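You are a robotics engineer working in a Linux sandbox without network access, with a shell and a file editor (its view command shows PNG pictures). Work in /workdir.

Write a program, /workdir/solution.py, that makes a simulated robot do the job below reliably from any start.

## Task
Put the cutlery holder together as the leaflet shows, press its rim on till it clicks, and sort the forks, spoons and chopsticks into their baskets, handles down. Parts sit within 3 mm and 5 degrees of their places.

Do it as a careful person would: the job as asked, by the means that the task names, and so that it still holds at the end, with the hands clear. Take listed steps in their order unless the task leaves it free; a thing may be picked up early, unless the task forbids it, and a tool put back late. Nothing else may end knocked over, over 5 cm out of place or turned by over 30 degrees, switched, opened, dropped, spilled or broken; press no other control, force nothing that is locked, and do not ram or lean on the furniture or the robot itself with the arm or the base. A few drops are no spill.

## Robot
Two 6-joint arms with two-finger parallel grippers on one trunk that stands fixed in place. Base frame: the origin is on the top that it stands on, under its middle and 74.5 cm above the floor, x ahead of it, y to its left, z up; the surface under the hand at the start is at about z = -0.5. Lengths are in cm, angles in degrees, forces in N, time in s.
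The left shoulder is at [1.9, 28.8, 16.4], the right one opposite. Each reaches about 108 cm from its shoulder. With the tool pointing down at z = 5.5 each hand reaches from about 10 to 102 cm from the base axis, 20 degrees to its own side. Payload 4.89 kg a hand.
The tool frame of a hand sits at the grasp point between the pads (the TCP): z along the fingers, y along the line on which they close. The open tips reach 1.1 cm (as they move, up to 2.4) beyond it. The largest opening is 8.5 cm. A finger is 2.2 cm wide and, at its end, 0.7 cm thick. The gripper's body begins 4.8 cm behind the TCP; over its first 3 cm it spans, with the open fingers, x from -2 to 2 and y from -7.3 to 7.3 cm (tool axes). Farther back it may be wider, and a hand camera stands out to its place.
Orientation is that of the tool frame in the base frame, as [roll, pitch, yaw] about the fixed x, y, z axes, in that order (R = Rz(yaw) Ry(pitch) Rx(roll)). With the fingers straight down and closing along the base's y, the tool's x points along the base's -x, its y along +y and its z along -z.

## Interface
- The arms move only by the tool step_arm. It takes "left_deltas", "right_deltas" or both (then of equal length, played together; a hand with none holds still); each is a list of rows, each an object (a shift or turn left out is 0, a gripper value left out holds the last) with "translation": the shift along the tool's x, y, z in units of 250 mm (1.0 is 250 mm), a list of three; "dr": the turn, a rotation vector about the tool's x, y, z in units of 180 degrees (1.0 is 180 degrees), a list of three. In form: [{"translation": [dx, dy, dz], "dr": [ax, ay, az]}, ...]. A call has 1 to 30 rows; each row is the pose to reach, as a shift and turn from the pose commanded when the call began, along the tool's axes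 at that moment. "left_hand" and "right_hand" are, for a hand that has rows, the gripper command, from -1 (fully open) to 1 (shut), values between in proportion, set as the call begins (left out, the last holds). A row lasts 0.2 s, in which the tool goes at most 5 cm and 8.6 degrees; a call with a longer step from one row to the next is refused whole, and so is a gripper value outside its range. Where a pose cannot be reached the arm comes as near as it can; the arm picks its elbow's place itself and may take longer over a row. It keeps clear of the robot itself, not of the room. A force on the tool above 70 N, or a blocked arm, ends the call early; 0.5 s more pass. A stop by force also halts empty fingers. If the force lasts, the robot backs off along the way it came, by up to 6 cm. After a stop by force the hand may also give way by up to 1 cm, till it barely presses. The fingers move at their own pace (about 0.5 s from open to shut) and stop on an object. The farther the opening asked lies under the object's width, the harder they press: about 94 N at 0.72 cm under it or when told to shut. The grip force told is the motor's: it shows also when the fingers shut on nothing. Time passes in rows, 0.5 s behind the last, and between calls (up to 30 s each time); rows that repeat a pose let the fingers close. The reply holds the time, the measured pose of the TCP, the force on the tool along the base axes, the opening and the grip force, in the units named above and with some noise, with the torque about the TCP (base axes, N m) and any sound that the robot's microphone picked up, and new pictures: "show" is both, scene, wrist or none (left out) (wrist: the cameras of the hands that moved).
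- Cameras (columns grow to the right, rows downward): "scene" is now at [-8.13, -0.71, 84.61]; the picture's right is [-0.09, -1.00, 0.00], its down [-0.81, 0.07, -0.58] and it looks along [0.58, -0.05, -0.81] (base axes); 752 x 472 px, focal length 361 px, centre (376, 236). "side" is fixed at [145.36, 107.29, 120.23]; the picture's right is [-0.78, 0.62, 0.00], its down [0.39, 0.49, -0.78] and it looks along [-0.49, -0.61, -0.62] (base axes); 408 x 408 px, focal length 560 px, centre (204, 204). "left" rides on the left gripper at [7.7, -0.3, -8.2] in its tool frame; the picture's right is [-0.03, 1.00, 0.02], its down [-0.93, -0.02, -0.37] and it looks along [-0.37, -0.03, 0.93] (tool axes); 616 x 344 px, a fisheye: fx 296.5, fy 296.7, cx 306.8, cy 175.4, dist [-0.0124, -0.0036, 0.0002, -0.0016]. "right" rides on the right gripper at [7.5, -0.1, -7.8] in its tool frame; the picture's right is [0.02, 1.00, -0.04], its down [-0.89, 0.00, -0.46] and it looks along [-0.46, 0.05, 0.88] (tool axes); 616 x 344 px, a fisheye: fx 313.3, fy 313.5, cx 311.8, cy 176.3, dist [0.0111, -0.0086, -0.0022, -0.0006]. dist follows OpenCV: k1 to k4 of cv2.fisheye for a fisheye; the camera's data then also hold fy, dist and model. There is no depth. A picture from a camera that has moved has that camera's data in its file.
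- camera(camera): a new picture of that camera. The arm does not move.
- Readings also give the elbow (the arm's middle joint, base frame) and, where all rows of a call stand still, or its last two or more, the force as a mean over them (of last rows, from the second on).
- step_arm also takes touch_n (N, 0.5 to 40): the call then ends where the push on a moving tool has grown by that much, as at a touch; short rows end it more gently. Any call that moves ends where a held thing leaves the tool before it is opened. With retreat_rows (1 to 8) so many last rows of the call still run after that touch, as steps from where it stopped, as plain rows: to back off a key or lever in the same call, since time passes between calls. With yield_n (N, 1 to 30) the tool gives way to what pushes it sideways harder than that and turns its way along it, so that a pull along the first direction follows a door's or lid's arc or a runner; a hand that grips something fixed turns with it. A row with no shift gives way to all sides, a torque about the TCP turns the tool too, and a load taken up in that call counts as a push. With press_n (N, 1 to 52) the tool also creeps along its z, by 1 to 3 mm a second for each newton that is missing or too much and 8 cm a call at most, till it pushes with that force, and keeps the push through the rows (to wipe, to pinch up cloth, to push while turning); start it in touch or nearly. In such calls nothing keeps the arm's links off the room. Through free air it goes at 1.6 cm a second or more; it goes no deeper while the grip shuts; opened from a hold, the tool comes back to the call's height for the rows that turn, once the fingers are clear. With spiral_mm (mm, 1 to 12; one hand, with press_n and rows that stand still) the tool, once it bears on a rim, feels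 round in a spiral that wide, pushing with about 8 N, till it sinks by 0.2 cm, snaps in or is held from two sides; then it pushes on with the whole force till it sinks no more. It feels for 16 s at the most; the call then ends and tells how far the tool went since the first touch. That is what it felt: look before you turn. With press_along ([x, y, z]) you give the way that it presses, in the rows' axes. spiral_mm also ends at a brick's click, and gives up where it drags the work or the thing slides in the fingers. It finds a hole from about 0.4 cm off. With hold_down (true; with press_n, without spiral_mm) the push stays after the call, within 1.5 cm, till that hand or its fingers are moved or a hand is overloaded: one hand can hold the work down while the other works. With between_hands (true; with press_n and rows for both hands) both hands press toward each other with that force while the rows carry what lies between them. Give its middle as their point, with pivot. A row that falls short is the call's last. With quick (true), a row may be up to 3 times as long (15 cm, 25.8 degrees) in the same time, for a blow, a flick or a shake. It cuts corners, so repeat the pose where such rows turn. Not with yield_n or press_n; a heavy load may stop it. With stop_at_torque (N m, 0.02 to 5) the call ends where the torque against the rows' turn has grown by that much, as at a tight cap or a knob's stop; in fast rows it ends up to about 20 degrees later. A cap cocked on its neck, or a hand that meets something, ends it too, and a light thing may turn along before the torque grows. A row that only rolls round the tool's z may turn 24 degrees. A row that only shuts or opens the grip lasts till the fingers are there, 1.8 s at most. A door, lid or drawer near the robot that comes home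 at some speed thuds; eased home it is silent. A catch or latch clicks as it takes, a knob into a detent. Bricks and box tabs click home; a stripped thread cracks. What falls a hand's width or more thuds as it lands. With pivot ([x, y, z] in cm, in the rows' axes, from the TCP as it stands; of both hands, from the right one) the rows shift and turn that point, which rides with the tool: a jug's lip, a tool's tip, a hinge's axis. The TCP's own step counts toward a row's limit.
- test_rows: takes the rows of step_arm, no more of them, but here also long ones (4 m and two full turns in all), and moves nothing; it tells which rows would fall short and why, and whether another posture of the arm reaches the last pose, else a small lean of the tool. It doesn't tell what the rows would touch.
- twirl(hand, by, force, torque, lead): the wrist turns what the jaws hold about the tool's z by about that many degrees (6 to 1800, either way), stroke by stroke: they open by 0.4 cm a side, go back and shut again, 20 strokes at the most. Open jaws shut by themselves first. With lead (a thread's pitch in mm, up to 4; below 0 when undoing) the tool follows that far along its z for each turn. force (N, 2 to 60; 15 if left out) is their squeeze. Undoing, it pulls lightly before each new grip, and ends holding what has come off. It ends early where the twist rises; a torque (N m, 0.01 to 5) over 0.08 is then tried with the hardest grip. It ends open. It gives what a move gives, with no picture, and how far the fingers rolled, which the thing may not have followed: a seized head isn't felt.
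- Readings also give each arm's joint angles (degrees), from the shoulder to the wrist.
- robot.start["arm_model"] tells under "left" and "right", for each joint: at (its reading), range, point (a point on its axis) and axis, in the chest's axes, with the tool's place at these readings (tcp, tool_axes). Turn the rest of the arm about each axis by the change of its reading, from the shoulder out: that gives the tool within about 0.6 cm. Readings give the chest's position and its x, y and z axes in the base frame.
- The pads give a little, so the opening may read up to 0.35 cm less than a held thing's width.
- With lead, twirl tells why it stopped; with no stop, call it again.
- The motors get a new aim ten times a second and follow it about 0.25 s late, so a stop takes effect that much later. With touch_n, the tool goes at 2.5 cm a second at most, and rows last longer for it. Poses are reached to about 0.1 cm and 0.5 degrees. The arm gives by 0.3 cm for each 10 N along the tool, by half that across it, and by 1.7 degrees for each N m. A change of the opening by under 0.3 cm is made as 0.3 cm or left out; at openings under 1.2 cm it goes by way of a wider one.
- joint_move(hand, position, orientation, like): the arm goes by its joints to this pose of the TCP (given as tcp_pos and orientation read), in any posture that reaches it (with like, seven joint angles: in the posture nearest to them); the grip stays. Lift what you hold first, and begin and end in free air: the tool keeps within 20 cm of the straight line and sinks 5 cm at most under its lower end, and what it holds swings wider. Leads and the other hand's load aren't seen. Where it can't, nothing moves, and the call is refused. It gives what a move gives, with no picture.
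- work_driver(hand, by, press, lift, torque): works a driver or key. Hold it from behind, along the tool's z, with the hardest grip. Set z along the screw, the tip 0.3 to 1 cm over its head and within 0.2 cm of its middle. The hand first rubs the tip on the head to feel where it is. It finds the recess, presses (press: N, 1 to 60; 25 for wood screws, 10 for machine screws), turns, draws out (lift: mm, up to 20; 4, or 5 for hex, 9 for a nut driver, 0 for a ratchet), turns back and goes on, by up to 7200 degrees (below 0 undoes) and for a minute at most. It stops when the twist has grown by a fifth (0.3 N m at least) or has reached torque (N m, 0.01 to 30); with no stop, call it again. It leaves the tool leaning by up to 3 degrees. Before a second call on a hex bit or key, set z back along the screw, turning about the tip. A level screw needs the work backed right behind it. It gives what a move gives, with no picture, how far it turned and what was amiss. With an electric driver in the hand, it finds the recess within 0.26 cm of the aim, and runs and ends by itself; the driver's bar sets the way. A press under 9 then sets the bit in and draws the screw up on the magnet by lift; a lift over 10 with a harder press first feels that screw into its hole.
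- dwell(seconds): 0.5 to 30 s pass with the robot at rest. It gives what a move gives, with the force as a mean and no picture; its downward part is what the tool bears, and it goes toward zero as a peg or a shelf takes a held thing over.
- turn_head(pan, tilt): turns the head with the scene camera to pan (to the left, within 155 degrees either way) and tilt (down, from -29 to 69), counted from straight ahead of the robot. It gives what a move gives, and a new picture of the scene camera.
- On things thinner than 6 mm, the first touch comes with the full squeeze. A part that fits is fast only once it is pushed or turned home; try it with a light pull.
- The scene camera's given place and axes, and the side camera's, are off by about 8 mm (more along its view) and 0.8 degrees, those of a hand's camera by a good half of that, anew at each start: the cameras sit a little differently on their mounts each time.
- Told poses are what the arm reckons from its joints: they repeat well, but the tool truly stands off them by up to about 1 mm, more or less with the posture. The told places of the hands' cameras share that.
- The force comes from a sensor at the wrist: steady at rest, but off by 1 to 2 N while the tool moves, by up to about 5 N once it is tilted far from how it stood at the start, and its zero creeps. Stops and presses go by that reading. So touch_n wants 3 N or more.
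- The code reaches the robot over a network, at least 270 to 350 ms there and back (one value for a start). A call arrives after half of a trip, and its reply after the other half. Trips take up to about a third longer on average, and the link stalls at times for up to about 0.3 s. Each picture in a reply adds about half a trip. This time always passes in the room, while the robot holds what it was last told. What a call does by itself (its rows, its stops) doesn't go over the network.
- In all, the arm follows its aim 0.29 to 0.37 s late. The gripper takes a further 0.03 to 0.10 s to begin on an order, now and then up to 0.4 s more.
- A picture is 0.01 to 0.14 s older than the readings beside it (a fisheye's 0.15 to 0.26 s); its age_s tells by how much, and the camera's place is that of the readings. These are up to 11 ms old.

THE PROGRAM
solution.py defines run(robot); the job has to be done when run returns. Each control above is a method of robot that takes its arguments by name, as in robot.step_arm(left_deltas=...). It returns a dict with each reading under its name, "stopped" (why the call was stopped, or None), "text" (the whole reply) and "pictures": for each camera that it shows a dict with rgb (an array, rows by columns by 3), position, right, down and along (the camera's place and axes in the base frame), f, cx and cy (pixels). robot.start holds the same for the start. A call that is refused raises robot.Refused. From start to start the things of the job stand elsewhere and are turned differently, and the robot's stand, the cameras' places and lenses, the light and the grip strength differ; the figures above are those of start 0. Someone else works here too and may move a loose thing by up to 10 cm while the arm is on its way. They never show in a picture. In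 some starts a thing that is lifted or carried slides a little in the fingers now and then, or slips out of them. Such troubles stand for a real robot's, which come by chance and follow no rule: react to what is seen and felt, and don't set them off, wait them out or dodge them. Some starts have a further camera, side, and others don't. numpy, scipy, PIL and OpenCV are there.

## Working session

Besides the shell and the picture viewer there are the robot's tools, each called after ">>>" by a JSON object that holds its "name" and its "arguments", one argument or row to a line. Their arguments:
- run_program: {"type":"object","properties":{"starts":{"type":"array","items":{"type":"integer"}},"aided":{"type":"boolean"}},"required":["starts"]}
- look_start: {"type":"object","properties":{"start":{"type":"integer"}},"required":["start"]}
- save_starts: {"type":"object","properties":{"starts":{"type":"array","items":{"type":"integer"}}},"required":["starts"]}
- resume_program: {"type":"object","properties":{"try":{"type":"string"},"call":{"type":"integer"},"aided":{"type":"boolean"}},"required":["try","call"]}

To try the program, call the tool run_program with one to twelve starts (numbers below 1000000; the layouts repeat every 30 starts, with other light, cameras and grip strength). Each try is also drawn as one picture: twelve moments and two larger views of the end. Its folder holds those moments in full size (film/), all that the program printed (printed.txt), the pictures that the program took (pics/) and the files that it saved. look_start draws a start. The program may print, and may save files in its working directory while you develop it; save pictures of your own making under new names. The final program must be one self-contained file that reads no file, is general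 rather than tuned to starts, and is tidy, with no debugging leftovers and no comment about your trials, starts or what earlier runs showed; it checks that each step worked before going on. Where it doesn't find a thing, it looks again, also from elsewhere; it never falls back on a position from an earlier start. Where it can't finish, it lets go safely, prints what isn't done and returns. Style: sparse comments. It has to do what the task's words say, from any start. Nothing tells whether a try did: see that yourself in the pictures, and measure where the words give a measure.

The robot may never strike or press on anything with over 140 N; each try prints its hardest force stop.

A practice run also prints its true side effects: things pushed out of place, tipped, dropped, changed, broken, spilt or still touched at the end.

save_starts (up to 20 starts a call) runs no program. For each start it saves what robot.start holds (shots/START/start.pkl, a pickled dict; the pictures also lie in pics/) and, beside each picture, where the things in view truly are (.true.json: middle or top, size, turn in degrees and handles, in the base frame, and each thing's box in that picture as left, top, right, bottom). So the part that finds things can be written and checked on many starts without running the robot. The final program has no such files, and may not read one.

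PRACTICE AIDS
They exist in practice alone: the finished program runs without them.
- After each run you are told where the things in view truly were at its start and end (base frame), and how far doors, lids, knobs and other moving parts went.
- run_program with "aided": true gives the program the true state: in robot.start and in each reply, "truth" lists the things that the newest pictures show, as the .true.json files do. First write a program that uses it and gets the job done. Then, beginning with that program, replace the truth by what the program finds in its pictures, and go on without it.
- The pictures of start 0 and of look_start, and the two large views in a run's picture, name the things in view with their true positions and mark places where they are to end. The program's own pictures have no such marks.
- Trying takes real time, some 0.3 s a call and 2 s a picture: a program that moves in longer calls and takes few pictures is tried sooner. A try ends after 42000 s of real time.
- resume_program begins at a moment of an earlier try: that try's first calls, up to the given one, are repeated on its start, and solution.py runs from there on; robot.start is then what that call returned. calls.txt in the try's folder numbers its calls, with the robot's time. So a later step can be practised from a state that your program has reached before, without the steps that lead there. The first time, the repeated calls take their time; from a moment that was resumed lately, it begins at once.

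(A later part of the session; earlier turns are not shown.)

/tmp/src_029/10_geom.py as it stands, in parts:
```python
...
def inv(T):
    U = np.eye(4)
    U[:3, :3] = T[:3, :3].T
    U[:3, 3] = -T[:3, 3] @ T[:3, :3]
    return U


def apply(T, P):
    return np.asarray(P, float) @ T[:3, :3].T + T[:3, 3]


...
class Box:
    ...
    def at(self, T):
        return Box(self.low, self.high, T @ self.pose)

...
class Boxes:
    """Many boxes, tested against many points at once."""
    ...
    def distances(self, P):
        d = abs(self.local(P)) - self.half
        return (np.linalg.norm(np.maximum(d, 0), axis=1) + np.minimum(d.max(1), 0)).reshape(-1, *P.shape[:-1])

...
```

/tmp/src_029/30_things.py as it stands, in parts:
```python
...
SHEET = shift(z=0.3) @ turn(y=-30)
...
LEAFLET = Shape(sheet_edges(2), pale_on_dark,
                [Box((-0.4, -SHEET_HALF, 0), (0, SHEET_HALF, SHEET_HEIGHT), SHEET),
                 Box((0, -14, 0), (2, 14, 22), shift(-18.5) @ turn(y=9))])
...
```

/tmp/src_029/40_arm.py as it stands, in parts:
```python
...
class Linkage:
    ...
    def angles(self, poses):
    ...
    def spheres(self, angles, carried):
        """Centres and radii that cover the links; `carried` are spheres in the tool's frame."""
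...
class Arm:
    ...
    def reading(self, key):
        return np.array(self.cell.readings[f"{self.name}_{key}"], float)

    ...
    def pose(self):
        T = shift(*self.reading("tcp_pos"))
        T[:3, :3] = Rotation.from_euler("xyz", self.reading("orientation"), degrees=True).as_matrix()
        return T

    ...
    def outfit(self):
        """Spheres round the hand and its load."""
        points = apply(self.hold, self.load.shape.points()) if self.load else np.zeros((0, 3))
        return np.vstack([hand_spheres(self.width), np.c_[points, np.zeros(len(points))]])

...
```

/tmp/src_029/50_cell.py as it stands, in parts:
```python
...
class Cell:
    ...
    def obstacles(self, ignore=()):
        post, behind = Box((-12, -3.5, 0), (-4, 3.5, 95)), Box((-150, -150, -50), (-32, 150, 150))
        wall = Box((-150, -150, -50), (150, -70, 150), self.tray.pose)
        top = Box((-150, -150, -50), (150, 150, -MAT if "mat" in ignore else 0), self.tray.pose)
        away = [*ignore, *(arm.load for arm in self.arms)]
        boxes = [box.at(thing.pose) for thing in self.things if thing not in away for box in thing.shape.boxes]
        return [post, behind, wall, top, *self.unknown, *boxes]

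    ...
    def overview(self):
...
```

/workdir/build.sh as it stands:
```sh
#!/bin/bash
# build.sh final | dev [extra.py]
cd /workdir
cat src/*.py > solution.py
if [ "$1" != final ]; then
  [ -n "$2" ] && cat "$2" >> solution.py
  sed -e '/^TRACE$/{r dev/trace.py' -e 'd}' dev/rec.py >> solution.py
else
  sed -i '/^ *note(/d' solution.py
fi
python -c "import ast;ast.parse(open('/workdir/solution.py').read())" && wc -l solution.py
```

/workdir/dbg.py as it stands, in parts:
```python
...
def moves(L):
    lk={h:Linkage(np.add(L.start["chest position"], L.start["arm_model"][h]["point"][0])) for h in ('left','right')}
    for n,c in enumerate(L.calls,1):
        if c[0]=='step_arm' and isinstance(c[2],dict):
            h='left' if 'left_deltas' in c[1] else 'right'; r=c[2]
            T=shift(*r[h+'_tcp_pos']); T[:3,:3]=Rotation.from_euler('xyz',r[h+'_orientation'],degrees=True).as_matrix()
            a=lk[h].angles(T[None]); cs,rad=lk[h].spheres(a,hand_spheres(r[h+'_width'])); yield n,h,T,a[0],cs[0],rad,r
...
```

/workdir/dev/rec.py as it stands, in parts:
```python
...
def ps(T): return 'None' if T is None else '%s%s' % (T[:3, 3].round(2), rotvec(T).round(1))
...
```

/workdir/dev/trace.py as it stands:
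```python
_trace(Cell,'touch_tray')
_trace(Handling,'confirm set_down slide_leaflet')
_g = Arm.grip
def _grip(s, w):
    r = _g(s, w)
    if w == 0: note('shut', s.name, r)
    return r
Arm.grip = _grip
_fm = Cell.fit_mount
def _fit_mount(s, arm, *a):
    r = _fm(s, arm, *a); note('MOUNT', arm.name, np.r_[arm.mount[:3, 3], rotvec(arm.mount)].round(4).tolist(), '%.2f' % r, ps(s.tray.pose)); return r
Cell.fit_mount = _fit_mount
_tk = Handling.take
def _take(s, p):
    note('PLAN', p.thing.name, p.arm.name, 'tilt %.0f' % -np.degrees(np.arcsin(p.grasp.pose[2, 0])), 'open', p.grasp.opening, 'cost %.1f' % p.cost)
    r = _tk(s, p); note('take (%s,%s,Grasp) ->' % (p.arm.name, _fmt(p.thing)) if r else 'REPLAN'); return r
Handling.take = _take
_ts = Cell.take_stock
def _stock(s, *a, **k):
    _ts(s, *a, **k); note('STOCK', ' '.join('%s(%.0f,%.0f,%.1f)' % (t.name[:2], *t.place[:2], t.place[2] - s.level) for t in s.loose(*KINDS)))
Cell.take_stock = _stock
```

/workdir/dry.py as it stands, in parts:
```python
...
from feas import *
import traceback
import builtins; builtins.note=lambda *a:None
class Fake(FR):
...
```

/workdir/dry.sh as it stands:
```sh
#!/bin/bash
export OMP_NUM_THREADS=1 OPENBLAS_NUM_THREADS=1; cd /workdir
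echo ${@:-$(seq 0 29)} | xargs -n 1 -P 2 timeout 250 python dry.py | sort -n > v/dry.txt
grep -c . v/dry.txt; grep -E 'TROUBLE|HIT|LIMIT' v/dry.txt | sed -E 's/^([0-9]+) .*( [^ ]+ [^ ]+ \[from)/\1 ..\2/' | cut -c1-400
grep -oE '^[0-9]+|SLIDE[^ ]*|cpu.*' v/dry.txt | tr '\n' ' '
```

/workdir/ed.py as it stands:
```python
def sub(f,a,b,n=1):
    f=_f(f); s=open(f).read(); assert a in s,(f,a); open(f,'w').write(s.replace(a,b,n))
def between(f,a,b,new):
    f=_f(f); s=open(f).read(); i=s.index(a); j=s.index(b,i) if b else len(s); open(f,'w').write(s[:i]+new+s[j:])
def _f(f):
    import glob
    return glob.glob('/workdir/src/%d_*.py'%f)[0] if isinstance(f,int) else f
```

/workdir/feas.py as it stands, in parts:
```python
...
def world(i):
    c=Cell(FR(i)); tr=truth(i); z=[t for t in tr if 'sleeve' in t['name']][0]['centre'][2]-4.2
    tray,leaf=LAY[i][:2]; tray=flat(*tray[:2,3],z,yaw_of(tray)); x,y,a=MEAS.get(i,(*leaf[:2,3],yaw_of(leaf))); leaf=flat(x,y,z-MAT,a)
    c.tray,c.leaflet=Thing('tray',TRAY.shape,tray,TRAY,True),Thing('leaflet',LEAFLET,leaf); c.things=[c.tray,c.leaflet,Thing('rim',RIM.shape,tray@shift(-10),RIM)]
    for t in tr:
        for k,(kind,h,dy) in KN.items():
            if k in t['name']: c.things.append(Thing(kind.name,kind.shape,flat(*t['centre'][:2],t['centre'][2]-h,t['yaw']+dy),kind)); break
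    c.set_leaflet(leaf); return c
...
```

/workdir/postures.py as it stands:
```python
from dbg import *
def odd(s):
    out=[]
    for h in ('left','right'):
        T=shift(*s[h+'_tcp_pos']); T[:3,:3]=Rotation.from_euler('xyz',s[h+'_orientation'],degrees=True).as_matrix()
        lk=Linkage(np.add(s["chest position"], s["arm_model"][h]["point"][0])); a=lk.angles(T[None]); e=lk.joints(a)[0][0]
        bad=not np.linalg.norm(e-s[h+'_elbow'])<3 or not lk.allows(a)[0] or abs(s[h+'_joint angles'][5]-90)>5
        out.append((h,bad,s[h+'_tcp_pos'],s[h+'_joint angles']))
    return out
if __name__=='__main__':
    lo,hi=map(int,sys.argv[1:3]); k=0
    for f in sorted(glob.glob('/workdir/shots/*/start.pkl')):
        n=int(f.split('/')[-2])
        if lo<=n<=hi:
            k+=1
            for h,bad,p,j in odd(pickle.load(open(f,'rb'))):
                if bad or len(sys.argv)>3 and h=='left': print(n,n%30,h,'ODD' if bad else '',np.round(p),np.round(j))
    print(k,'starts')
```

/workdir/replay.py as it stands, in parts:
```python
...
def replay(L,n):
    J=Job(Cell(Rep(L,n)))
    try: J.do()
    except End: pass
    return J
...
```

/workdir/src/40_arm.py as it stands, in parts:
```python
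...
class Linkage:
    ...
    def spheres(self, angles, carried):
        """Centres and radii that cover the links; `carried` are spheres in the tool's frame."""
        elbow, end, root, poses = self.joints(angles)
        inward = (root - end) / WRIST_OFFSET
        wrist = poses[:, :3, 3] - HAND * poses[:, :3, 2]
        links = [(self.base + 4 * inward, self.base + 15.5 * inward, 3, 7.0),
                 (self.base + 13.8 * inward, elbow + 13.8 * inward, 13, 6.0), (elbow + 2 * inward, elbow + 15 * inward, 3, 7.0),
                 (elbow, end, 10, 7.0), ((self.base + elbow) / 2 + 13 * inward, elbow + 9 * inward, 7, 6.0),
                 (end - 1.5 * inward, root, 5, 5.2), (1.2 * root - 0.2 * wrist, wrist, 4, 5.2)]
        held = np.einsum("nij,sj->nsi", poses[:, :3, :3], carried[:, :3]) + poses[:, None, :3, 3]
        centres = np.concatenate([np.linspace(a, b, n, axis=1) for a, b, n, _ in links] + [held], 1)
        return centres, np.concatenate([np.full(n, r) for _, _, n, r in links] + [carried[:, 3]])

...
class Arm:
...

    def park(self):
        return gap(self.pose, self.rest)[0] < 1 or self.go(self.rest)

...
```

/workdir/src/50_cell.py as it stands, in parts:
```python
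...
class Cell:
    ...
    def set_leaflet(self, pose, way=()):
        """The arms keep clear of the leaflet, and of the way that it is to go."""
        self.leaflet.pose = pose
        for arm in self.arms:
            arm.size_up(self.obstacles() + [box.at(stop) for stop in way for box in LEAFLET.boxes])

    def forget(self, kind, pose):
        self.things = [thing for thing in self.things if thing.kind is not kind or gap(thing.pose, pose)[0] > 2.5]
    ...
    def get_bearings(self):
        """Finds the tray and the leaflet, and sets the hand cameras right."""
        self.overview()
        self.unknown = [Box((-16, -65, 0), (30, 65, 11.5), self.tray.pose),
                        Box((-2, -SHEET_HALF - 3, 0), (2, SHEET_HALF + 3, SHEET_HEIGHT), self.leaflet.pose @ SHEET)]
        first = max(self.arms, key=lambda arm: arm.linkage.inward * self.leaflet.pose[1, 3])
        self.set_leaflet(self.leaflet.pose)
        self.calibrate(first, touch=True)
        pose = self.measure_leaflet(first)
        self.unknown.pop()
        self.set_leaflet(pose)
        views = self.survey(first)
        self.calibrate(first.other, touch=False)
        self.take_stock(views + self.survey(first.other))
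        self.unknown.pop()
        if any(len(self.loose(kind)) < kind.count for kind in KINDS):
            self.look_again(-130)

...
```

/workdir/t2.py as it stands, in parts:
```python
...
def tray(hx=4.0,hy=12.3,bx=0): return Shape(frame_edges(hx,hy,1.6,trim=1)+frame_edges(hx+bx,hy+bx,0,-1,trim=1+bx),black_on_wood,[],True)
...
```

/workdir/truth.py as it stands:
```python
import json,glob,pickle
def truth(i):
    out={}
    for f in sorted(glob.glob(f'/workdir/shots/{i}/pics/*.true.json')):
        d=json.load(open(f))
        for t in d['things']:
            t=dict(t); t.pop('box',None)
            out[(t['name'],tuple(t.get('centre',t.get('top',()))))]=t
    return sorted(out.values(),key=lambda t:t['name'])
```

```bash
cd /workdir && cat > /tmp/a.py <<'E'
from replay import *
builtins._tb=__import__('traceback')
L=Log('029_start198'); J=replay(L,60); c=J.cell; print(ps(c.leaflet.pose),ps(c.tray.pose))
B=Boxes([b.at(c.leaflet.pose) for b in LEAFLET.boxes])
rows=[]
for n,h,T,a,cs,rad,r in moves(L):
    d=B.distances(cs)-rad; i,j=np.unravel_index(d.argmin(),d.shape)
    if d.min()<1.0: print(n,h,a.round(1),'room %.2f'%d.min(),i,j,apply(inv(c.leaflet.pose@SHEET),cs[j]),'leant' in r['text'])
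E
./py /tmp/a.py
```

```text
[40.08 12.46 -0.9 ] [ 0.   0.  -3.4] [54.72 10.28 -0.1 ] [ 0.   0.  -3.5]
272 left [ 30.   37.3  96.8 -53.  -30.3 -20.7] room 0.42 0 7 [-4.05 20.67 34.99] False
273 left [ 30.   37.3  96.8 -53.  -30.2 -20.7] room 0.42 0 7 [-4.05 20.67 34.99] False
336 left [ -7.6  25.3 131.1   5.3  45.  -82.4] room 0.18 0 41 [ 5.38 11.77 19.2 ] False
337 left [ -7.6  25.3 131.1   5.3  45.  -82.4] room 0.19 0 41 [ 5.39 11.77 19.21] False
368 left [-13.1  54.8  29.5 -47.3 -15.1 -13.9] room 0.36 0 30 [ 0.16 11.89 36.06] False
374 left [-13.   54.5  29.9 -47.2 -15.4 -13.5] room 0.47 0 30 [ 0.17 11.93 36.17] False
395 left [   5.6   46.9   69.6  -33.7    9.9 -165.7] room 0.68 0 8 [-3.49 15.87 35.63] False
396 left [   5.6   46.9   69.5  -33.7    9.9 -165.7] room 0.68 0 8 [-3.48 15.87 35.62] False
398 left [ -2.6  48.9  50.1 -41.4   0.1 -83.7] room 0.98 0 9 [-1.44 13.91 36.6 ] False
399 left [-10.6  53.   32.8 -48.8 -10.8   0.2] room 0.81 0 30 [ 0.66 12.74 36.48] False
481 left [-14.8  54.5  27.1 -38.   -9.9 -12.7] room 0.72 0 30 [-0.24 11.4  36.42] False
488 left [-14.7  54.3  27.4 -38.   -9.9 -12.6] room 0.77 0 30 [-0.23 11.44 36.47] False
592 left [  2.8  48.7  46.5 -60.7 -24.1  -6.3] room 0.37 0 9 [-0.42 15.48 36.07] True
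598 left [  3.   48.5  46.9 -60.7 -24.5  -6.1] room 0.42 0 9 [-0.4  15.53 36.12] True
```

>>> {"name": "save_starts", "arguments": {
  "starts": [3019,3049,3079,3109,3139,3169,3199,3229,3259,3289,3319,3349,3379,3409,3439,3469,3499,3529,3559,3589]
}}

```text
shots/3019: start.pkl, pics/000_scene.true.json, pics/000_right.true.json, pics/000_left.true.json, pics/000_side.true.json
shots/3049: start.pkl, pics/000_scene.true.json, pics/000_right.true.json, pics/000_left.true.json, pics/000_side.true.json
shots/3079: start.pkl, pics/000_scene.true.json, pics/000_right.true.json, pics/000_left.true.json, pics/000_side.true.json
shots/3109: start.pkl, pics/000_scene.true.json, pics/000_right.true.json, pics/000_left.true.json, pics/000_side.true.json
shots/3139: start.pkl, pics/000_scene.true.json, pics/000_right.true.json, pics/000_left.true.json, pics/000_side.true.json
shots/3169: start.pkl, pics/000_scene.true.json, pics/000_right.true.json, pics/000_left.true.json, pics/000_side.true.json
shots/3199: start.pkl, pics/000_scene.true.json, pics/000_right.true.json, pics/000_left.true.json, pics/000_side.true.json
shots/3229: start.pkl, pics/000_scene.true.json, pics/000_right.true.json, pics/000_left.true.json, pics/000_side.true.json
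shots/3259: start.pkl, pics/000_scene.true.json, pics/000_right.true.json, pics/000_left.true.json, pics/000_side.true.json
shots/3289: start.pkl, pics/000_scene.true.json, pics/000_right.true.json, pics/000_left.true.json, pics/000_side.true.json
shots/3319: start.pkl, pics/000_scene.true.json, pics/000_right.true.json, pics/000_left.true.json, pics/000_side.true.json
shots/3349: start.pkl, pics/000_scene.true.json, pics/000_right.true.json, pics/000_left.true.json, pics/000_side.true.json
shots/3379: start.pkl, pics/000_scene.true.json, pics/000_right.true.json, pics/000_left.true.json, pics/000_side.true.json
shots/3409: start.pkl, pics/000_scene.true.json, pics/000_right.true.json, pics/000_left.true.json, pics/000_side.true.json
shots/3439: start.pkl, pics/000_scene.true.json, pics/000_right.true.json, pics/000_left.true.json, pics/000_side.true.json
shots/3469: start.pkl, pics/000_scene.true.json, pics/000_right.true.json, pics/000_left.true.json, pics/000_side.true.json
shots/3499: start.pkl, pics/000_scene.true.json, pics/000_right.true.json, pics/000_left.true.json, pics/000_side.true.json
shots/3529: start.pkl, pics/000_scene.true.json, pics/000_right.true.json, pics/000_left.true.json, pics/000_side.true.json
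shots/3559: start.pkl, pics/000_scene.true.json, pics/000_right.true.json, pics/000_left.true.json, pics/000_side.true.json
shots/3589: start.pkl, pics/000_scene.true.json, pics/000_right.true.json, pics/000_left.true.json, pics/000_side.true.json
```

>>> {"name": "save_starts", "arguments": {
  "starts": [3003,3033,3063,3093,3007,3037,3067,3097,3127,3014,3044,3074,3104,3134,3164,3194,3020,3050,3008,3013]
}}

```text
shots/3003: start.pkl, pics/000_scene.true.json, pics/000_right.true.json, pics/000_left.true.json, pics/000_side.true.json
shots/3033: start.pkl, pics/000_scene.true.json, pics/000_right.true.json, pics/000_left.true.json, pics/000_side.true.json
shots/3063: start.pkl, pics/000_scene.true.json, pics/000_right.true.json, pics/000_left.true.json, pics/000_side.true.json
shots/3093: start.pkl, pics/000_scene.true.json, pics/000_right.true.json, pics/000_left.true.json, pics/000_side.true.json
shots/3007: start.pkl, pics/000_scene.true.json, pics/000_right.true.json, pics/000_left.true.json, pics/000_side.true.json
shots/3037: start.pkl, pics/000_scene.true.json, pics/000_right.true.json, pics/000_left.true.json, pics/000_side.true.json
shots/3067: start.pkl, pics/000_scene.true.json, pics/000_right.true.json, pics/000_left.true.json, pics/000_side.true.json
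shots/3097: start.pkl, pics/000_scene.true.json, pics/000_right.true.json, pics/000_left.true.json, pics/000_side.true.json
shots/3127: start.pkl, pics/000_scene.true.json, pics/000_right.true.json, pics/000_left.true.json, pics/000_side.true.json
shots/3014: start.pkl, pics/000_scene.true.json, pics/000_right.true.json, pics/000_left.true.json, pics/000_side.true.json
shots/3044: start.pkl, pics/000_scene.true.json, pics/000_right.true.json, pics/000_left.true.json, pics/000_side.true.json
shots/3074: start.pkl, pics/000_scene.true.json, pics/000_right.true.json, pics/000_left.true.json, pics/000_side.true.json
shots/3104: start.pkl, pics/000_scene.true.json, pics/000_right.true.json, pics/000_left.true.json, pics/000_side.true.json
shots/3134: start.pkl, pics/000_scene.true.json, pics/000_right.true.json, pics/000_left.true.json, pics/000_side.true.json
shots/3164: start.pkl, pics/000_scene.true.json, pics/000_right.true.json, pics/000_left.true.json, pics/000_side.true.json
shots/3194: start.pkl, pics/000_scene.true.json, pics/000_right.true.json, pics/000_left.true.json, pics/000_side.true.json
shots/3020: start.pkl, pics/000_scene.true.json, pics/000_right.true.json, pics/000_left.true.json, pics/000_side.true.json
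shots/3050: start.pkl, pics/000_scene.true.json, pics/000_right.true.json, pics/000_left.true.json, pics/000_side.true.json
shots/3008: start.pkl, pics/000_scene.true.json, pics/000_right.true.json, pics/000_left.true.json, pics/000_side.true.json
shots/3013: start.pkl, pics/000_scene.true.json, pics/000_right.true.json, pics/000_left.true.json, pics/000_side.true.json
```

```bash
cd /workdir && ./py postures.py 2000 4000; cat > /tmp/a.py <<'E'
from dbg import *
# start-pose statistics, both arms
S=pickle.load(open('/workdir/v/starts.pkl','rb'))
for f in glob.glob('/workdir/shots/[23]???/start.pkl'): S[int(f.split('/')[-2])]=pickle.load(open(f,'rb'))
for h in ('left','right'):
    A=np.array([np.r_[s[h+'_tcp_pos'],s[h+'_joint angles']] for s in S.values() if abs(s[h+'_joint angles'][0])<90]); print(h,A.min(0),A.max(0))
print(S[199]['arm_model']['right']['range'],S[199]['arm_model']['right']['axis'],S[199]['arm_model']['right']['at'])
print(S[199]['text'][-900:])
E
./py /tmp/a.py; cat feas.py | head -50
```

```text
2239 19 left ODD [28. 70. 29.] [150. -93.   0.  92.  -1.  90. 150.]
3139 19 left ODD [28. 70. 29.] [150. -93.   0.  92.  -1.  90. 150.]
60 starts
left [ 28.2    0.71  16.81 -15.   -37.4    0.    72.3   77.2   89.8  -15.  ] [ 68.32  41.81  43.36  27.6   26.1    0.   137.5  116.8   90.2   27.6 ]
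right [ 27.43 -48.33  16.81 -21.5  -38.1    0.    71.9   77.9   89.8  -21.5 ] [ 69.54  -3.86  35.02  25.    20.5    0.   137.5  108.9   90.6   25.  ]
[[-170.0, 170.0], [-95.0, 112.0], [0.0, 0.0], [2.0, 164.0], [-66.0, 273.0], [-170.0, 170.0], [-175.0, 175.0]] [[0.0, 0.0, 1.0], [-0.0066, 1.0, 0.0], [0.0, 0.0, 0.0], [-0.0066, 1.0, 0.0], [0.0066, -1.0, 0.0], [-1.0, -0.0066, 0.0008], [-0.0008, 0.0005, -1.0]] [0.38, 14.59, 0.0, 84.42, 98.97, 89.97, 0.41]
clock: 0.0
left_tcp_pos: [21.32, 59.02, 29.14]
left_orientation: [-179.8, 0.0, 180.0]
left_contact_force: [0.0, 0.0, 0.0]
left_moment: [0.0, 0.0, 0.0]
left_width: 8.5
left_grip_force: 0.1
left_joint angles: [167.6, -89.6, 0.0, 110.3, 20.7, 90.2, 167.6]
left_elbow: [47.4, 51.81, 16.69]
right_tcp_pos: [65.31, -28.22, 27.2]
right_orientation: [-180.0, 0.0, 180.0]
right_contact_force: [0.0, 0.0, 0.0]
right_moment: [0.0, 0.0, 0.0]
right_width: 8.5
right_grip_force: 0.0
right_joint angles: [0.4, 14.6, 0.0, 84.4, 99.0, 90.0, 0.4]
right_elbow: [16.71, -41.19, 57.49]
chest position: [-0.0, -0.0, 16.4]
chest axes: [[1.0, 0.0, 0.0], [0.0, 1.0, 0.0], [0.0, 0.0, 1.0]]
head pan, tilt: [7.9, 52.9]
from dbg import *
LAY=pickle.load(open('/workdir/layout.pkl','rb'))
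KN={'sleeve':(SLEEVE,4.2,90),'green':(GREEN_BASKET,5.2,90),'blue':(BLUE_BASKET,5.2,90),'red fork':(RED_BASKET,5.2,90),'red chop':(CHOPSTICK,1.1,0),'cream spoon':(SPOON,.6,0),'cream fork':(FORK,.6,0)}
MEAS={19:(26.0,10.2,0.7),3:(30.5,13.0,6.5),7:(30.7,15.6,-1.8),9:(26.1,-9.4,-1.1),29:(28.6,-8.6,-5.5),2:(30.5,-8.6,8.7),13:(37.1,12.3,-3.6),0:(34.0,-3.8,4.6),26:(34.5,-4.9,-0.9),20:(26.7,4.5,-1.8)}
class FR:
    Refused=KeyError
    def __init__(s,i): s.start=pickle.load(open('/workdir/shots/%d/start.pkl'%i,'rb'))
def world(i):
    c=Cell(FR(i)); tr=truth(i); z=[t for t in tr if 'sleeve' in t['name']][0]['centre'][2]-4.2
    tray,leaf=LAY[i][:2]; tray=flat(*tray[:2,3],z,yaw_of(tray)); x,y,a=MEAS.get(i,(*leaf[:2,3],yaw_of(leaf))); leaf=flat(x,y,z-MAT,a)
    c.tray,c.leaflet=Thing('tray',TRAY.shape,tray,TRAY,True),Thing('leaflet',LEAFLET,leaf); c.things=[c.tray,c.leaflet,Thing('rim',RIM.shape,tray@shift(-10),RIM)]
    for t in tr:
        for k,(kind,h,dy) in KN.items():
            if k in t['name']: c.things.append(Thing(kind.name,kind.shape,flat(*t['centre'][:2],t['centre'][2]-h,t['yaw']+dy),kind)); break
    c.set_leaflet(leaf); return c
def why(arm,poses,outfit,ignore):
    c=arm.cell; r=arm.clearance(poses,outfit,ignore).min(0); away=[*ignore,*(a.load for a in c.arms)]
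    names=['post','behind','wall','top']+['unk']*len(c.unknown)+[t.name for t in c.things if t not in away for b in t.shape.boxes]+['self','other']
    return 'reach' if r.min()<-90 else '%s %.1f'%(names[r.argmin()],r.min())
def rebuild(L,n):
    "the cell as it was at call n (loose things left out)"
    txt='\n'.join(l for l in notes(L).split('\n') if re.match(r'#\d+',l) and int(l.split()[0][1:])<=n); K={k.name:k for k in KINDS}
    c=world(startof(L.d)%30); leaf=c.leaflet.pose; r=FR(0); r.start=L.start; c2=Cell(r); c2.tray,c2.leaflet=c.tray,c.leaflet; c=c2
    st=re.findall(r'stands (\w+) (\[.*?\]\[.*?\]) \[(.*?)\]',txt); c.tray.pose=P(st[-1][1]) if st else tray0(L); c.things=[c.tray,c.leaflet]
    lf=re.findall(r'\d leaflet (\[.*)',txt); leaf=P(lf[-1]) if lf else leaf; leaf[2,3]=c.level-MAT
    for k,s in zip((SLEEVE,*BASKETS,RIM),(SEATS[1],*SEATS,RIM_SEAT)):
        if any(float(x)>.57 for x in re.findall(r'sits %s (\S+)'%k.name,txt)): c.settle(k,c.tray.pose@s)
    for name,_,sl in st: c.settle(K[name],c.tray.pose@shift(*map(float,sl.split()),TRAY_FLOOR))
    c.set_leaflet(leaf); c.readings=L.readings(n); return c
def restore(d):
    r=FR(0); r.start=Log(d).start; c=Cell(r); tray,leaf,th=pickle.load(open('/workdir/v/%s.pkl'%d,'rb')); K={k.name:k for k in KINDS}
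    c.tray,c.leaflet=Thing('tray',TRAY.shape,tray,TRAY,True),Thing('leaflet',LEAFLET,leaf)
    c.things=[c.tray,c.leaflet]+[Thing(n,K[n].seated_shape if p else K[n].shape,T,K[n],p) for n,T,p in th]; c.set_leaflet(leaf); return c
```

```bash
cd /workdir && cp v/dry.txt /tmp/dry_old.txt; cat > /tmp/a.py <<'E'
from ed import *
sub(40,"elbow + 13.8 * inward, 13, 6.0)","elbow + 13.8 * inward, 13, 6.4)")
sub(40,"    def park(self):",'''    def unfold(self):
        """An arm that reaches backward over its shoulder is raised and then turned to the front."""
        inward, joints = self.linkage.inward, self.reading("joint angles")
        if abs(self.linkage.angles(self.pose[None])[0, 0] - inward * joints[0]) < 10:
            return
        raised, front = (joints[0], -16, 0, 45, 29, 90, joints[6]), (0, -16, 0, 45, 29, 90, 0)
        for like in [*np.linspace(joints, raised, 4)[1:], *np.linspace(raised, front, 5)[1:]]:
            pose = self.linkage.joints([(inward * like[0], like[1], like[3], 0, 0, inward * like[6])])[3][0]
            self.cell.call("joint_move", hand=self.name, position=pose[:3, 3].tolist(), like=like.tolist(),
                           orientation=Rotation.from_matrix(pose[:3, :3]).as_euler("xyz", degrees=True).tolist())

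    def park(self):''')
sub(50,'''        self.overview()
        self.unknown''','''        for arm in self.arms:
            arm.unfold()
        self.overview()
        self.unknown''')
E
./py /tmp/a.py; cat > /tmp/a.py <<'E'
from feas import *
for n in (2239,):
    c=world(19); c.readings=pickle.load(open('/workdir/shots/%d/start.pkl'%n,'rb'))
    def call(name,**k):
        a=c.arms[0]; j=k['like']; cs,r=a.linkage.spheres(np.array([[-j[0],j[1],j[3],0,0,-j[6]]]),a.outfit())
        print(name,{x:np.round(y) for x,y in k.items() if x!='hand'},(Boxes(c.obstacles()).distances(cs)-r).min().round(1))
    c.call=call
    for a in c.arms: a.unfold()
E
./py /tmp/a.py; ./dry.sh
```

```text
joint_move {'position': array([19., 65., 47.]), 'like': array([150., -67.,   0.,  77.,   9.,  90., 150.]), 'orientation': array([180.,   0., 180.])} 8.9
joint_move {'position': array([ 4., 56., 61.]), 'like': array([150., -42.,   0.,  61.,  19.,  90., 150.]), 'orientation': array([180.,   0., 180.])} 8.9
joint_move {'position': array([-16.,  45.,  67.]), 'like': array([150., -16.,   0.,  45.,  29.,  90., 150.]), 'orientation': array([180.,   0., 180.])} 5.5
joint_move {'position': array([-13.,  31.,  67.]), 'like': array([112., -16.,   0.,  45.,  29.,  90., 112.]), 'orientation': array([180.,   0., 180.])} 8.3
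joint_move {'position': array([-2., 22., 67.]), 'like': array([ 75., -16.,   0.,  45.,  29.,  90.,  75.]), 'orientation': array([180.,   0., 180.])} 8.5
joint_move {'position': array([12., 21., 67.]), 'like': array([ 37., -16.,   0.,  45.,  29.,  90.,  37.]), 'orientation': array([180.,   0., 180.])} 6.2
joint_move {'position': array([23., 29., 67.]), 'like': array([  0., -16.,   0.,  45.,  29.,  90.,   0.]), 'orientation': array([180.,   0., 180.])} -2.4
30
6 slR0 HIT-0.3/33.0@park grR0 blR0 reR0 riL0 chR25 chR25 chL25>chR35 chL-12>chR35 spR-25 spR-35 spR25 spR-12>spR45 SLIDE-11 foL25 foL-55 foL0>foL35 foL35>foL25 SLIDE+11 | 1211s cpu 30
18 slL0 grR0 blR0 reL0 riL0 chR-55 chL-55 chR0>chR-55 chL12>chR-55 TROUBLEStopped: list index out of range.>TROUBLENot done: sorting chopstick 4, sorting spoon 1, sorting spoon 2, sorting spoon 3, sorting spoon 4, sorting fork 1, sorting fork 2, sorting fork 3, sorting fork 4. | 567s cpu 9
19 slR0 HIT-1.1/29.0@park grR0 blR0 reL0 riL0 chR35! chR35! chR25! chR25! spR45! spR-55! spR12>spR45! SLIDE-11 spL25 foL25 foL-45 foR12>foL25 foR12>foL25 SLIDE+11 | 1120s cpu 15
0 cpu 13 1 SLIDE+6 SLIDE-6 cpu 25 2 SLIDE+11 SLIDE-11 cpu 23 3 SLIDE-11 SLIDE+11 cpu 31 4 SLIDE+6 SLIDE-6 cpu 16 5 cpu 20 6 SLIDE-11 SLIDE+11 cpu 30 7 SLIDE-8 SLIDE-8 SLIDE+8 SLIDE+8 cpu 21 8 SLIDE-11 SLIDE+11 cpu 24 9 SLIDE+11 SLIDE-11 cpu 25 10 SLIDE-6 SLIDE+6 cpu 28 11 SLIDE-6 SLIDE+6 cpu 28 12 cpu 20 13 cpu 32 14 SLIDE-11 SLIDE+11 cpu 19 15 SLIDE-11 SLIDE+11 cpu 29 16 SLIDE+11 SLIDE-11 cpu 17 17 SLIDE+6 SLIDE-6 cpu 24 18 cpu 9 19 SLIDE-11 SLIDE+11 cpu 15 20 SLIDE-6 SLIDE+11 SLIDE-5 cpu 28 21 SLIDE-11 SLIDE+11 cpu 27 22 cpu 14 23 cpu 16 24 cpu 7 25 cpu 13 26 SLIDE+6 SLIDE-6 cpu 34 27 SLIDE-6 SLIDE+6 cpu 20 28 cpu 17 29 SLIDE+11 SLIDE-11 cpu 17 
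```

```bash
cd /workdir && sed -i 's/(0, -16, 0, 45, 29, 90, 0)/(40, -16, 0, 45, 29, 90, 40)/' src/40_arm.py && sed -i 's/^import builtins; builtins.note=lambda \*a:None/import builtins; builtins.note=lambda *a:print(a[0][-900:],file=sys.stderr) if "Traceback" in str(a[0]) else None/' dry.py && ./py dry.py 18
```

```text
18 slL0 grR0 blR0 reL0 riL0 chR-55 chL-55 chR0>chR-55 chL12>chR-55 TROUBLEStopped: list index out of range.>TROUBLENot done: sorting chopstick 4, sorting spoon 1, sorting spoon 2, sorting spoon 3, sorting spoon 4, sorting fork 1, sorting fork 2, sorting fork 3, sorting fork 4. | 567s cpu 10 free way")
dbg.Trouble: the right arm has no free way

During handling of the above exception, another exception occurred:

Traceback (most recent call last):
  File "/workdir/src/60_job.py", line 514, in do
    self.work_off(steps)
    ~~~~~~~~~~~~~^^^^^^^
  File "/workdir/src/60_job.py", line 478, in work_off
    self.attempt(steps[0].action, steps[0].check)
    ~~~~~~~~~~~~^^^^^^^^^^^^^^^^^^^^^^^^^^^^^^^^^
  File "/workdir/dry.py", line 61, in att
    try: step(),check() or OUT.append('TROUBLE-check')
         ~~~~^^
  File "/workdir/src/60_job.py", line 409, in place_piece
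    arm.travel(tool(beside))
    ~~~~~~~~~~^^^^^^^^^^^^^^
  File "<string>", line 4, in tr
  File "/workdir/feas.py", line 19, in why
    return 'reach' if r.min()<-90 else '%s %.1f'%(names[r.argmin()],r.min())
                                                  ~~~~~^^^^^^^^^^^^
IndexError: list index out of range
```

```bash
cd /workdir && cat dry_extra.py; cat > /tmp/a.py <<'E'
from ed import *
sub('/workdir/feas.py',"+['self','other']\n","\n    names=[n+k for k in ('-link','-hand','-load') for n in names][:len(r)-2]+['self','other']\n")
E
./py /tmp/a.py; ./py dry.py 18
```

```text
_tr=Arm.travel
def tr(s,g):
    try: _tr(s,g)
    except Trouble: OUT.append('[from %s %s to %s %s]'%(s.linkage.angles(s.pose[None]).round(),why(s,[s.pose],None,()),s.linkage.angles(g[None]).round(),why(s,[g],None,()))); raise
Arm.travel=tr
_mr=Handling.make_room
_sl2=Handling.slide_leaflet
def sl2(s,g):
    _sl2(s,g)
    for a in s.cell.arms:
        an=a.linkage.angles(a.pose[None]); c,rad=a.linkage.spheres(an,a.outfit()); d=(Boxes([b.at(s.cell.leaflet.pose) for b in LEAFLET.boxes]).distances(c)-rad)
        if d.min()<0.2: OUT.append('HIT-rest %s %s %s %.1f -> %s'%(a.name,an.round(),np.unravel_index(d.argmin(),d.shape),d.min(),a.linkage.angles(a.rest[None]).round()))
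Handling.slide_leaflet=sl2

if os.environ.get('SAMPLE'):
    _f=Handling.fetch; RNG=np.random.default_rng(int(sys.argv[1]))
    def fetch(s,kind,ways,dislike=0.):
        c=s.cell
        if len(c.loose(kind))==1 and kind.name.split()[-1] in os.environ['SAMPLE']:
            if not min(s.plans(kind,ways,dislike)): s.make_room(lambda: min(s.plans(kind,ways,dislike)))
            t=c.loose(kind)[0]; p0=t.pose; n=0
            others=Boxes([b.at(o.pose) for o in c.things if o is not t for b in o.shape.boxes]+[LEAFLET_FOOT.at(c.leaflet.pose)])
            while n<4:
                u=RNG.choice([0,RNG.random(),1.]); xy=p0[:2,3]*(1-u)+ways[0][0][:2,3]*u+RNG.normal(0,4,2)
                T=flat(*xy,c.level,RNG.uniform(0,360) if RNG.random()<.7 else yaw_of(p0)+RNG.normal(0,8))
                if kind in BASKETS: h,r=((3,0),(3.6,90))[RNG.integers(2)]; T=T@shift(z=h)@turn(y=90)@flat(0,0,-4.15,r)
                else: T=T@shift(z=-t.shape.points()[:,2].min())
                if others.distances(apply(T,t.shape.points(.5))+[0,0,.3]).min()<0.1: continue
                n+=1; t.pose=T; ok=min(s.plans(kind,ways,dislike)); r=inv(c.tray.pose)@T
                if not ok:
                    ml=Handling.move_leaflet; Handling.move_leaflet=lambda *a:0
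                    ok=_mr(s,lambda: min(s.plans(kind,ways,dislike))) and 'slide'
                    Handling.move_leaflet=ml
                print(sys.argv[1],'S',kind.name.split()[-1],'slide' if ok=='slide' else 'ok' if ok else 'FAIL',r[:2,3].round(1),round(yaw_of(r@turn(y=-90) if kind in BASKETS else r)),np.isfinite(s.costs(t,[way_down(s.grip_frame(t))],GRASPS[kind])).sum((1,2)),flush=True)
            t.pose=p0
        return _f(s,kind,ways,dislike)
    Handling.fetch=fetch
if os.environ.get('SAMPLE')=='basket':
    _st=Job.steps; Job.steps=lambda s:list(_st(s))[:4]
18 slL0 grR0 blR0 reL0 riL0 chR-55 chL-55 chR0>chR-55 chL12>chR-55 [from [[ 10.  46.  77. -24.  51.  60.]] sleeve-load 3.1 to [[  20.   59.   18.  -31.   18. -153.]] reach] TROUBLE the right arm has no free way ['place_piece', 'tr', 'travel'] TROUBLEGave up sorting chopstick 4: the right arm has no free way.>spR-55 spL0>spL45 spR-55 spL0>spL45 foL12>foL35 foR0>foL45 foR0>foL45 SLIDE-11 foL45 chL-12>chL-55 SLIDE+11 | 1430s cpu 27
```

```bash
cd /workdir && cat > /tmp/a.py <<'E'
from ed import *
between(40,"        turns = np.array([heading, lean - 10","    def joints(self, angles):",'''        turns = np.array([heading, lean, elbow, lean + elbow + pitch, side, roll]).T
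        low, high = np.array([[-120, -65, 18 + spare, -57, -70, -173], [120, 85, 156, 263, 70, 173]])
        return ((low + spare < turns) & (turns < high - spare)).all(-1)

''')
E
./py /tmp/a.py; diff -r /tmp/src_029 src; ./dry.sh; ./build.sh dev
```

```text
diff -r /tmp/src_029/40_arm.py src/40_arm.py
78,79c78,80
<         turns = np.array([heading, lean - 10, elbow - 87, lean + elbow + pitch - 103, side, roll]).T
<         return (abs(turns) < np.subtract([120, 75, 69, 160, 70, 173], spare)).all(-1)
---
>         turns = np.array([heading, lean, elbow, lean + elbow + pitch, side, roll]).T
>         low, high = np.array([[-120, -65, 18 + spare, -57, -70, -173], [120, 85, 156, 263, 70, 173]])
>         return ((low + spare < turns) & (turns < high - spare)).all(-1)
102c103
<                  (self.base + 13.8 * inward, elbow + 13.8 * inward, 13, 6.0), (elbow + 2 * inward, elbow + 15 * inward, 3, 7.0),
---
>                  (self.base + 13.8 * inward, elbow + 13.8 * inward, 13, 6.4), (elbow + 2 * inward, elbow + 15 * inward, 3, 7.0),
302a304,314
> 
>     def unfold(self):
>         """An arm that reaches backward over its shoulder is raised and then turned to the front."""
>         inward, joints = self.linkage.inward, self.reading("joint angles")
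>         if abs(self.linkage.angles(self.pose[None])[0, 0] - inward * joints[0]) < 10:
>             return
>         raised, front = (joints[0], -16, 0, 45, 29, 90, joints[6]), (40, -16, 0, 45, 29, 90, 40)
>         for like in [*np.linspace(joints, raised, 4)[1:], *np.linspace(raised, front, 5)[1:]]:
>             pose = self.linkage.joints([(inward * like[0], like[1], like[3], 0, 0, inward * like[6])])[3][0]
>             self.cell.call("joint_move", hand=self.name, position=pose[:3, 3].tolist(), like=like.tolist(),
>                            orientation=Rotation.from_matrix(pose[:3, :3]).as_euler("xyz", degrees=True).tolist())
diff -r /tmp/src_029/50_cell.py src/50_cell.py
87a88,89
>         for arm in self.arms:
>             arm.unfold()
30
6 slR0 HIT-0.3/33.0@park grR0 blR0 reR0 riL0 chR25 chR25 chL25>chR35 chL-12>chR35 spR-25 spR-35 spR25 spR-12>spR45 SLIDE-11 foL25 foL-55 foL0>foL35 foL35>foL25 SLIDE+11 | 1211s cpu 28
19 slR0 HIT-1.1/29.0@park grR0 blR0 reL0 riL0 chR35! chR35! chR25! chR25! spR45! spR-55! spR12>spR45! SLIDE-11 spL25 foL25 foL-45 foR12>foL25 foR12>foL25 SLIDE+11 | 1120s cpu 14
0 cpu 12 1 SLIDE+6 SLIDE-6 cpu 24 2 SLIDE+11 SLIDE-11 cpu 24 3 SLIDE-11 SLIDE+11 cpu 29 4 SLIDE+6 SLIDE-6 cpu 16 5 cpu 19 6 SLIDE-11 SLIDE+11 cpu 28 7 SLIDE-8 SLIDE-8 SLIDE+8 SLIDE+8 cpu 19 8 SLIDE-11 SLIDE+11 cpu 22 9 SLIDE+11 SLIDE-11 cpu 24 10 SLIDE-6 SLIDE+6 cpu 26 11 SLIDE-6 SLIDE+6 cpu 27 12 cpu 20 13 cpu 31 14 SLIDE-11 SLIDE+11 cpu 19 15 SLIDE-11 SLIDE+11 cpu 31 16 SLIDE+11 SLIDE-11 cpu 18 17 SLIDE+6 SLIDE-6 cpu 24 18 SLIDE-11 SLIDE+11 cpu 32 19 SLIDE-11 SLIDE+11 cpu 14 20 SLIDE-6 SLIDE+6 cpu 26 21 SLIDE-11 SLIDE+11 cpu 34 22 cpu 13 23 cpu 15 24 cpu 6 25 cpu 14 26 SLIDE+6 SLIDE-6 cpu 41 27 SLIDE-6 SLIDE+6 cpu 19 28 cpu 15 29 SLIDE+11 SLIDE-11 cpu 17 2029 solution.py
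```

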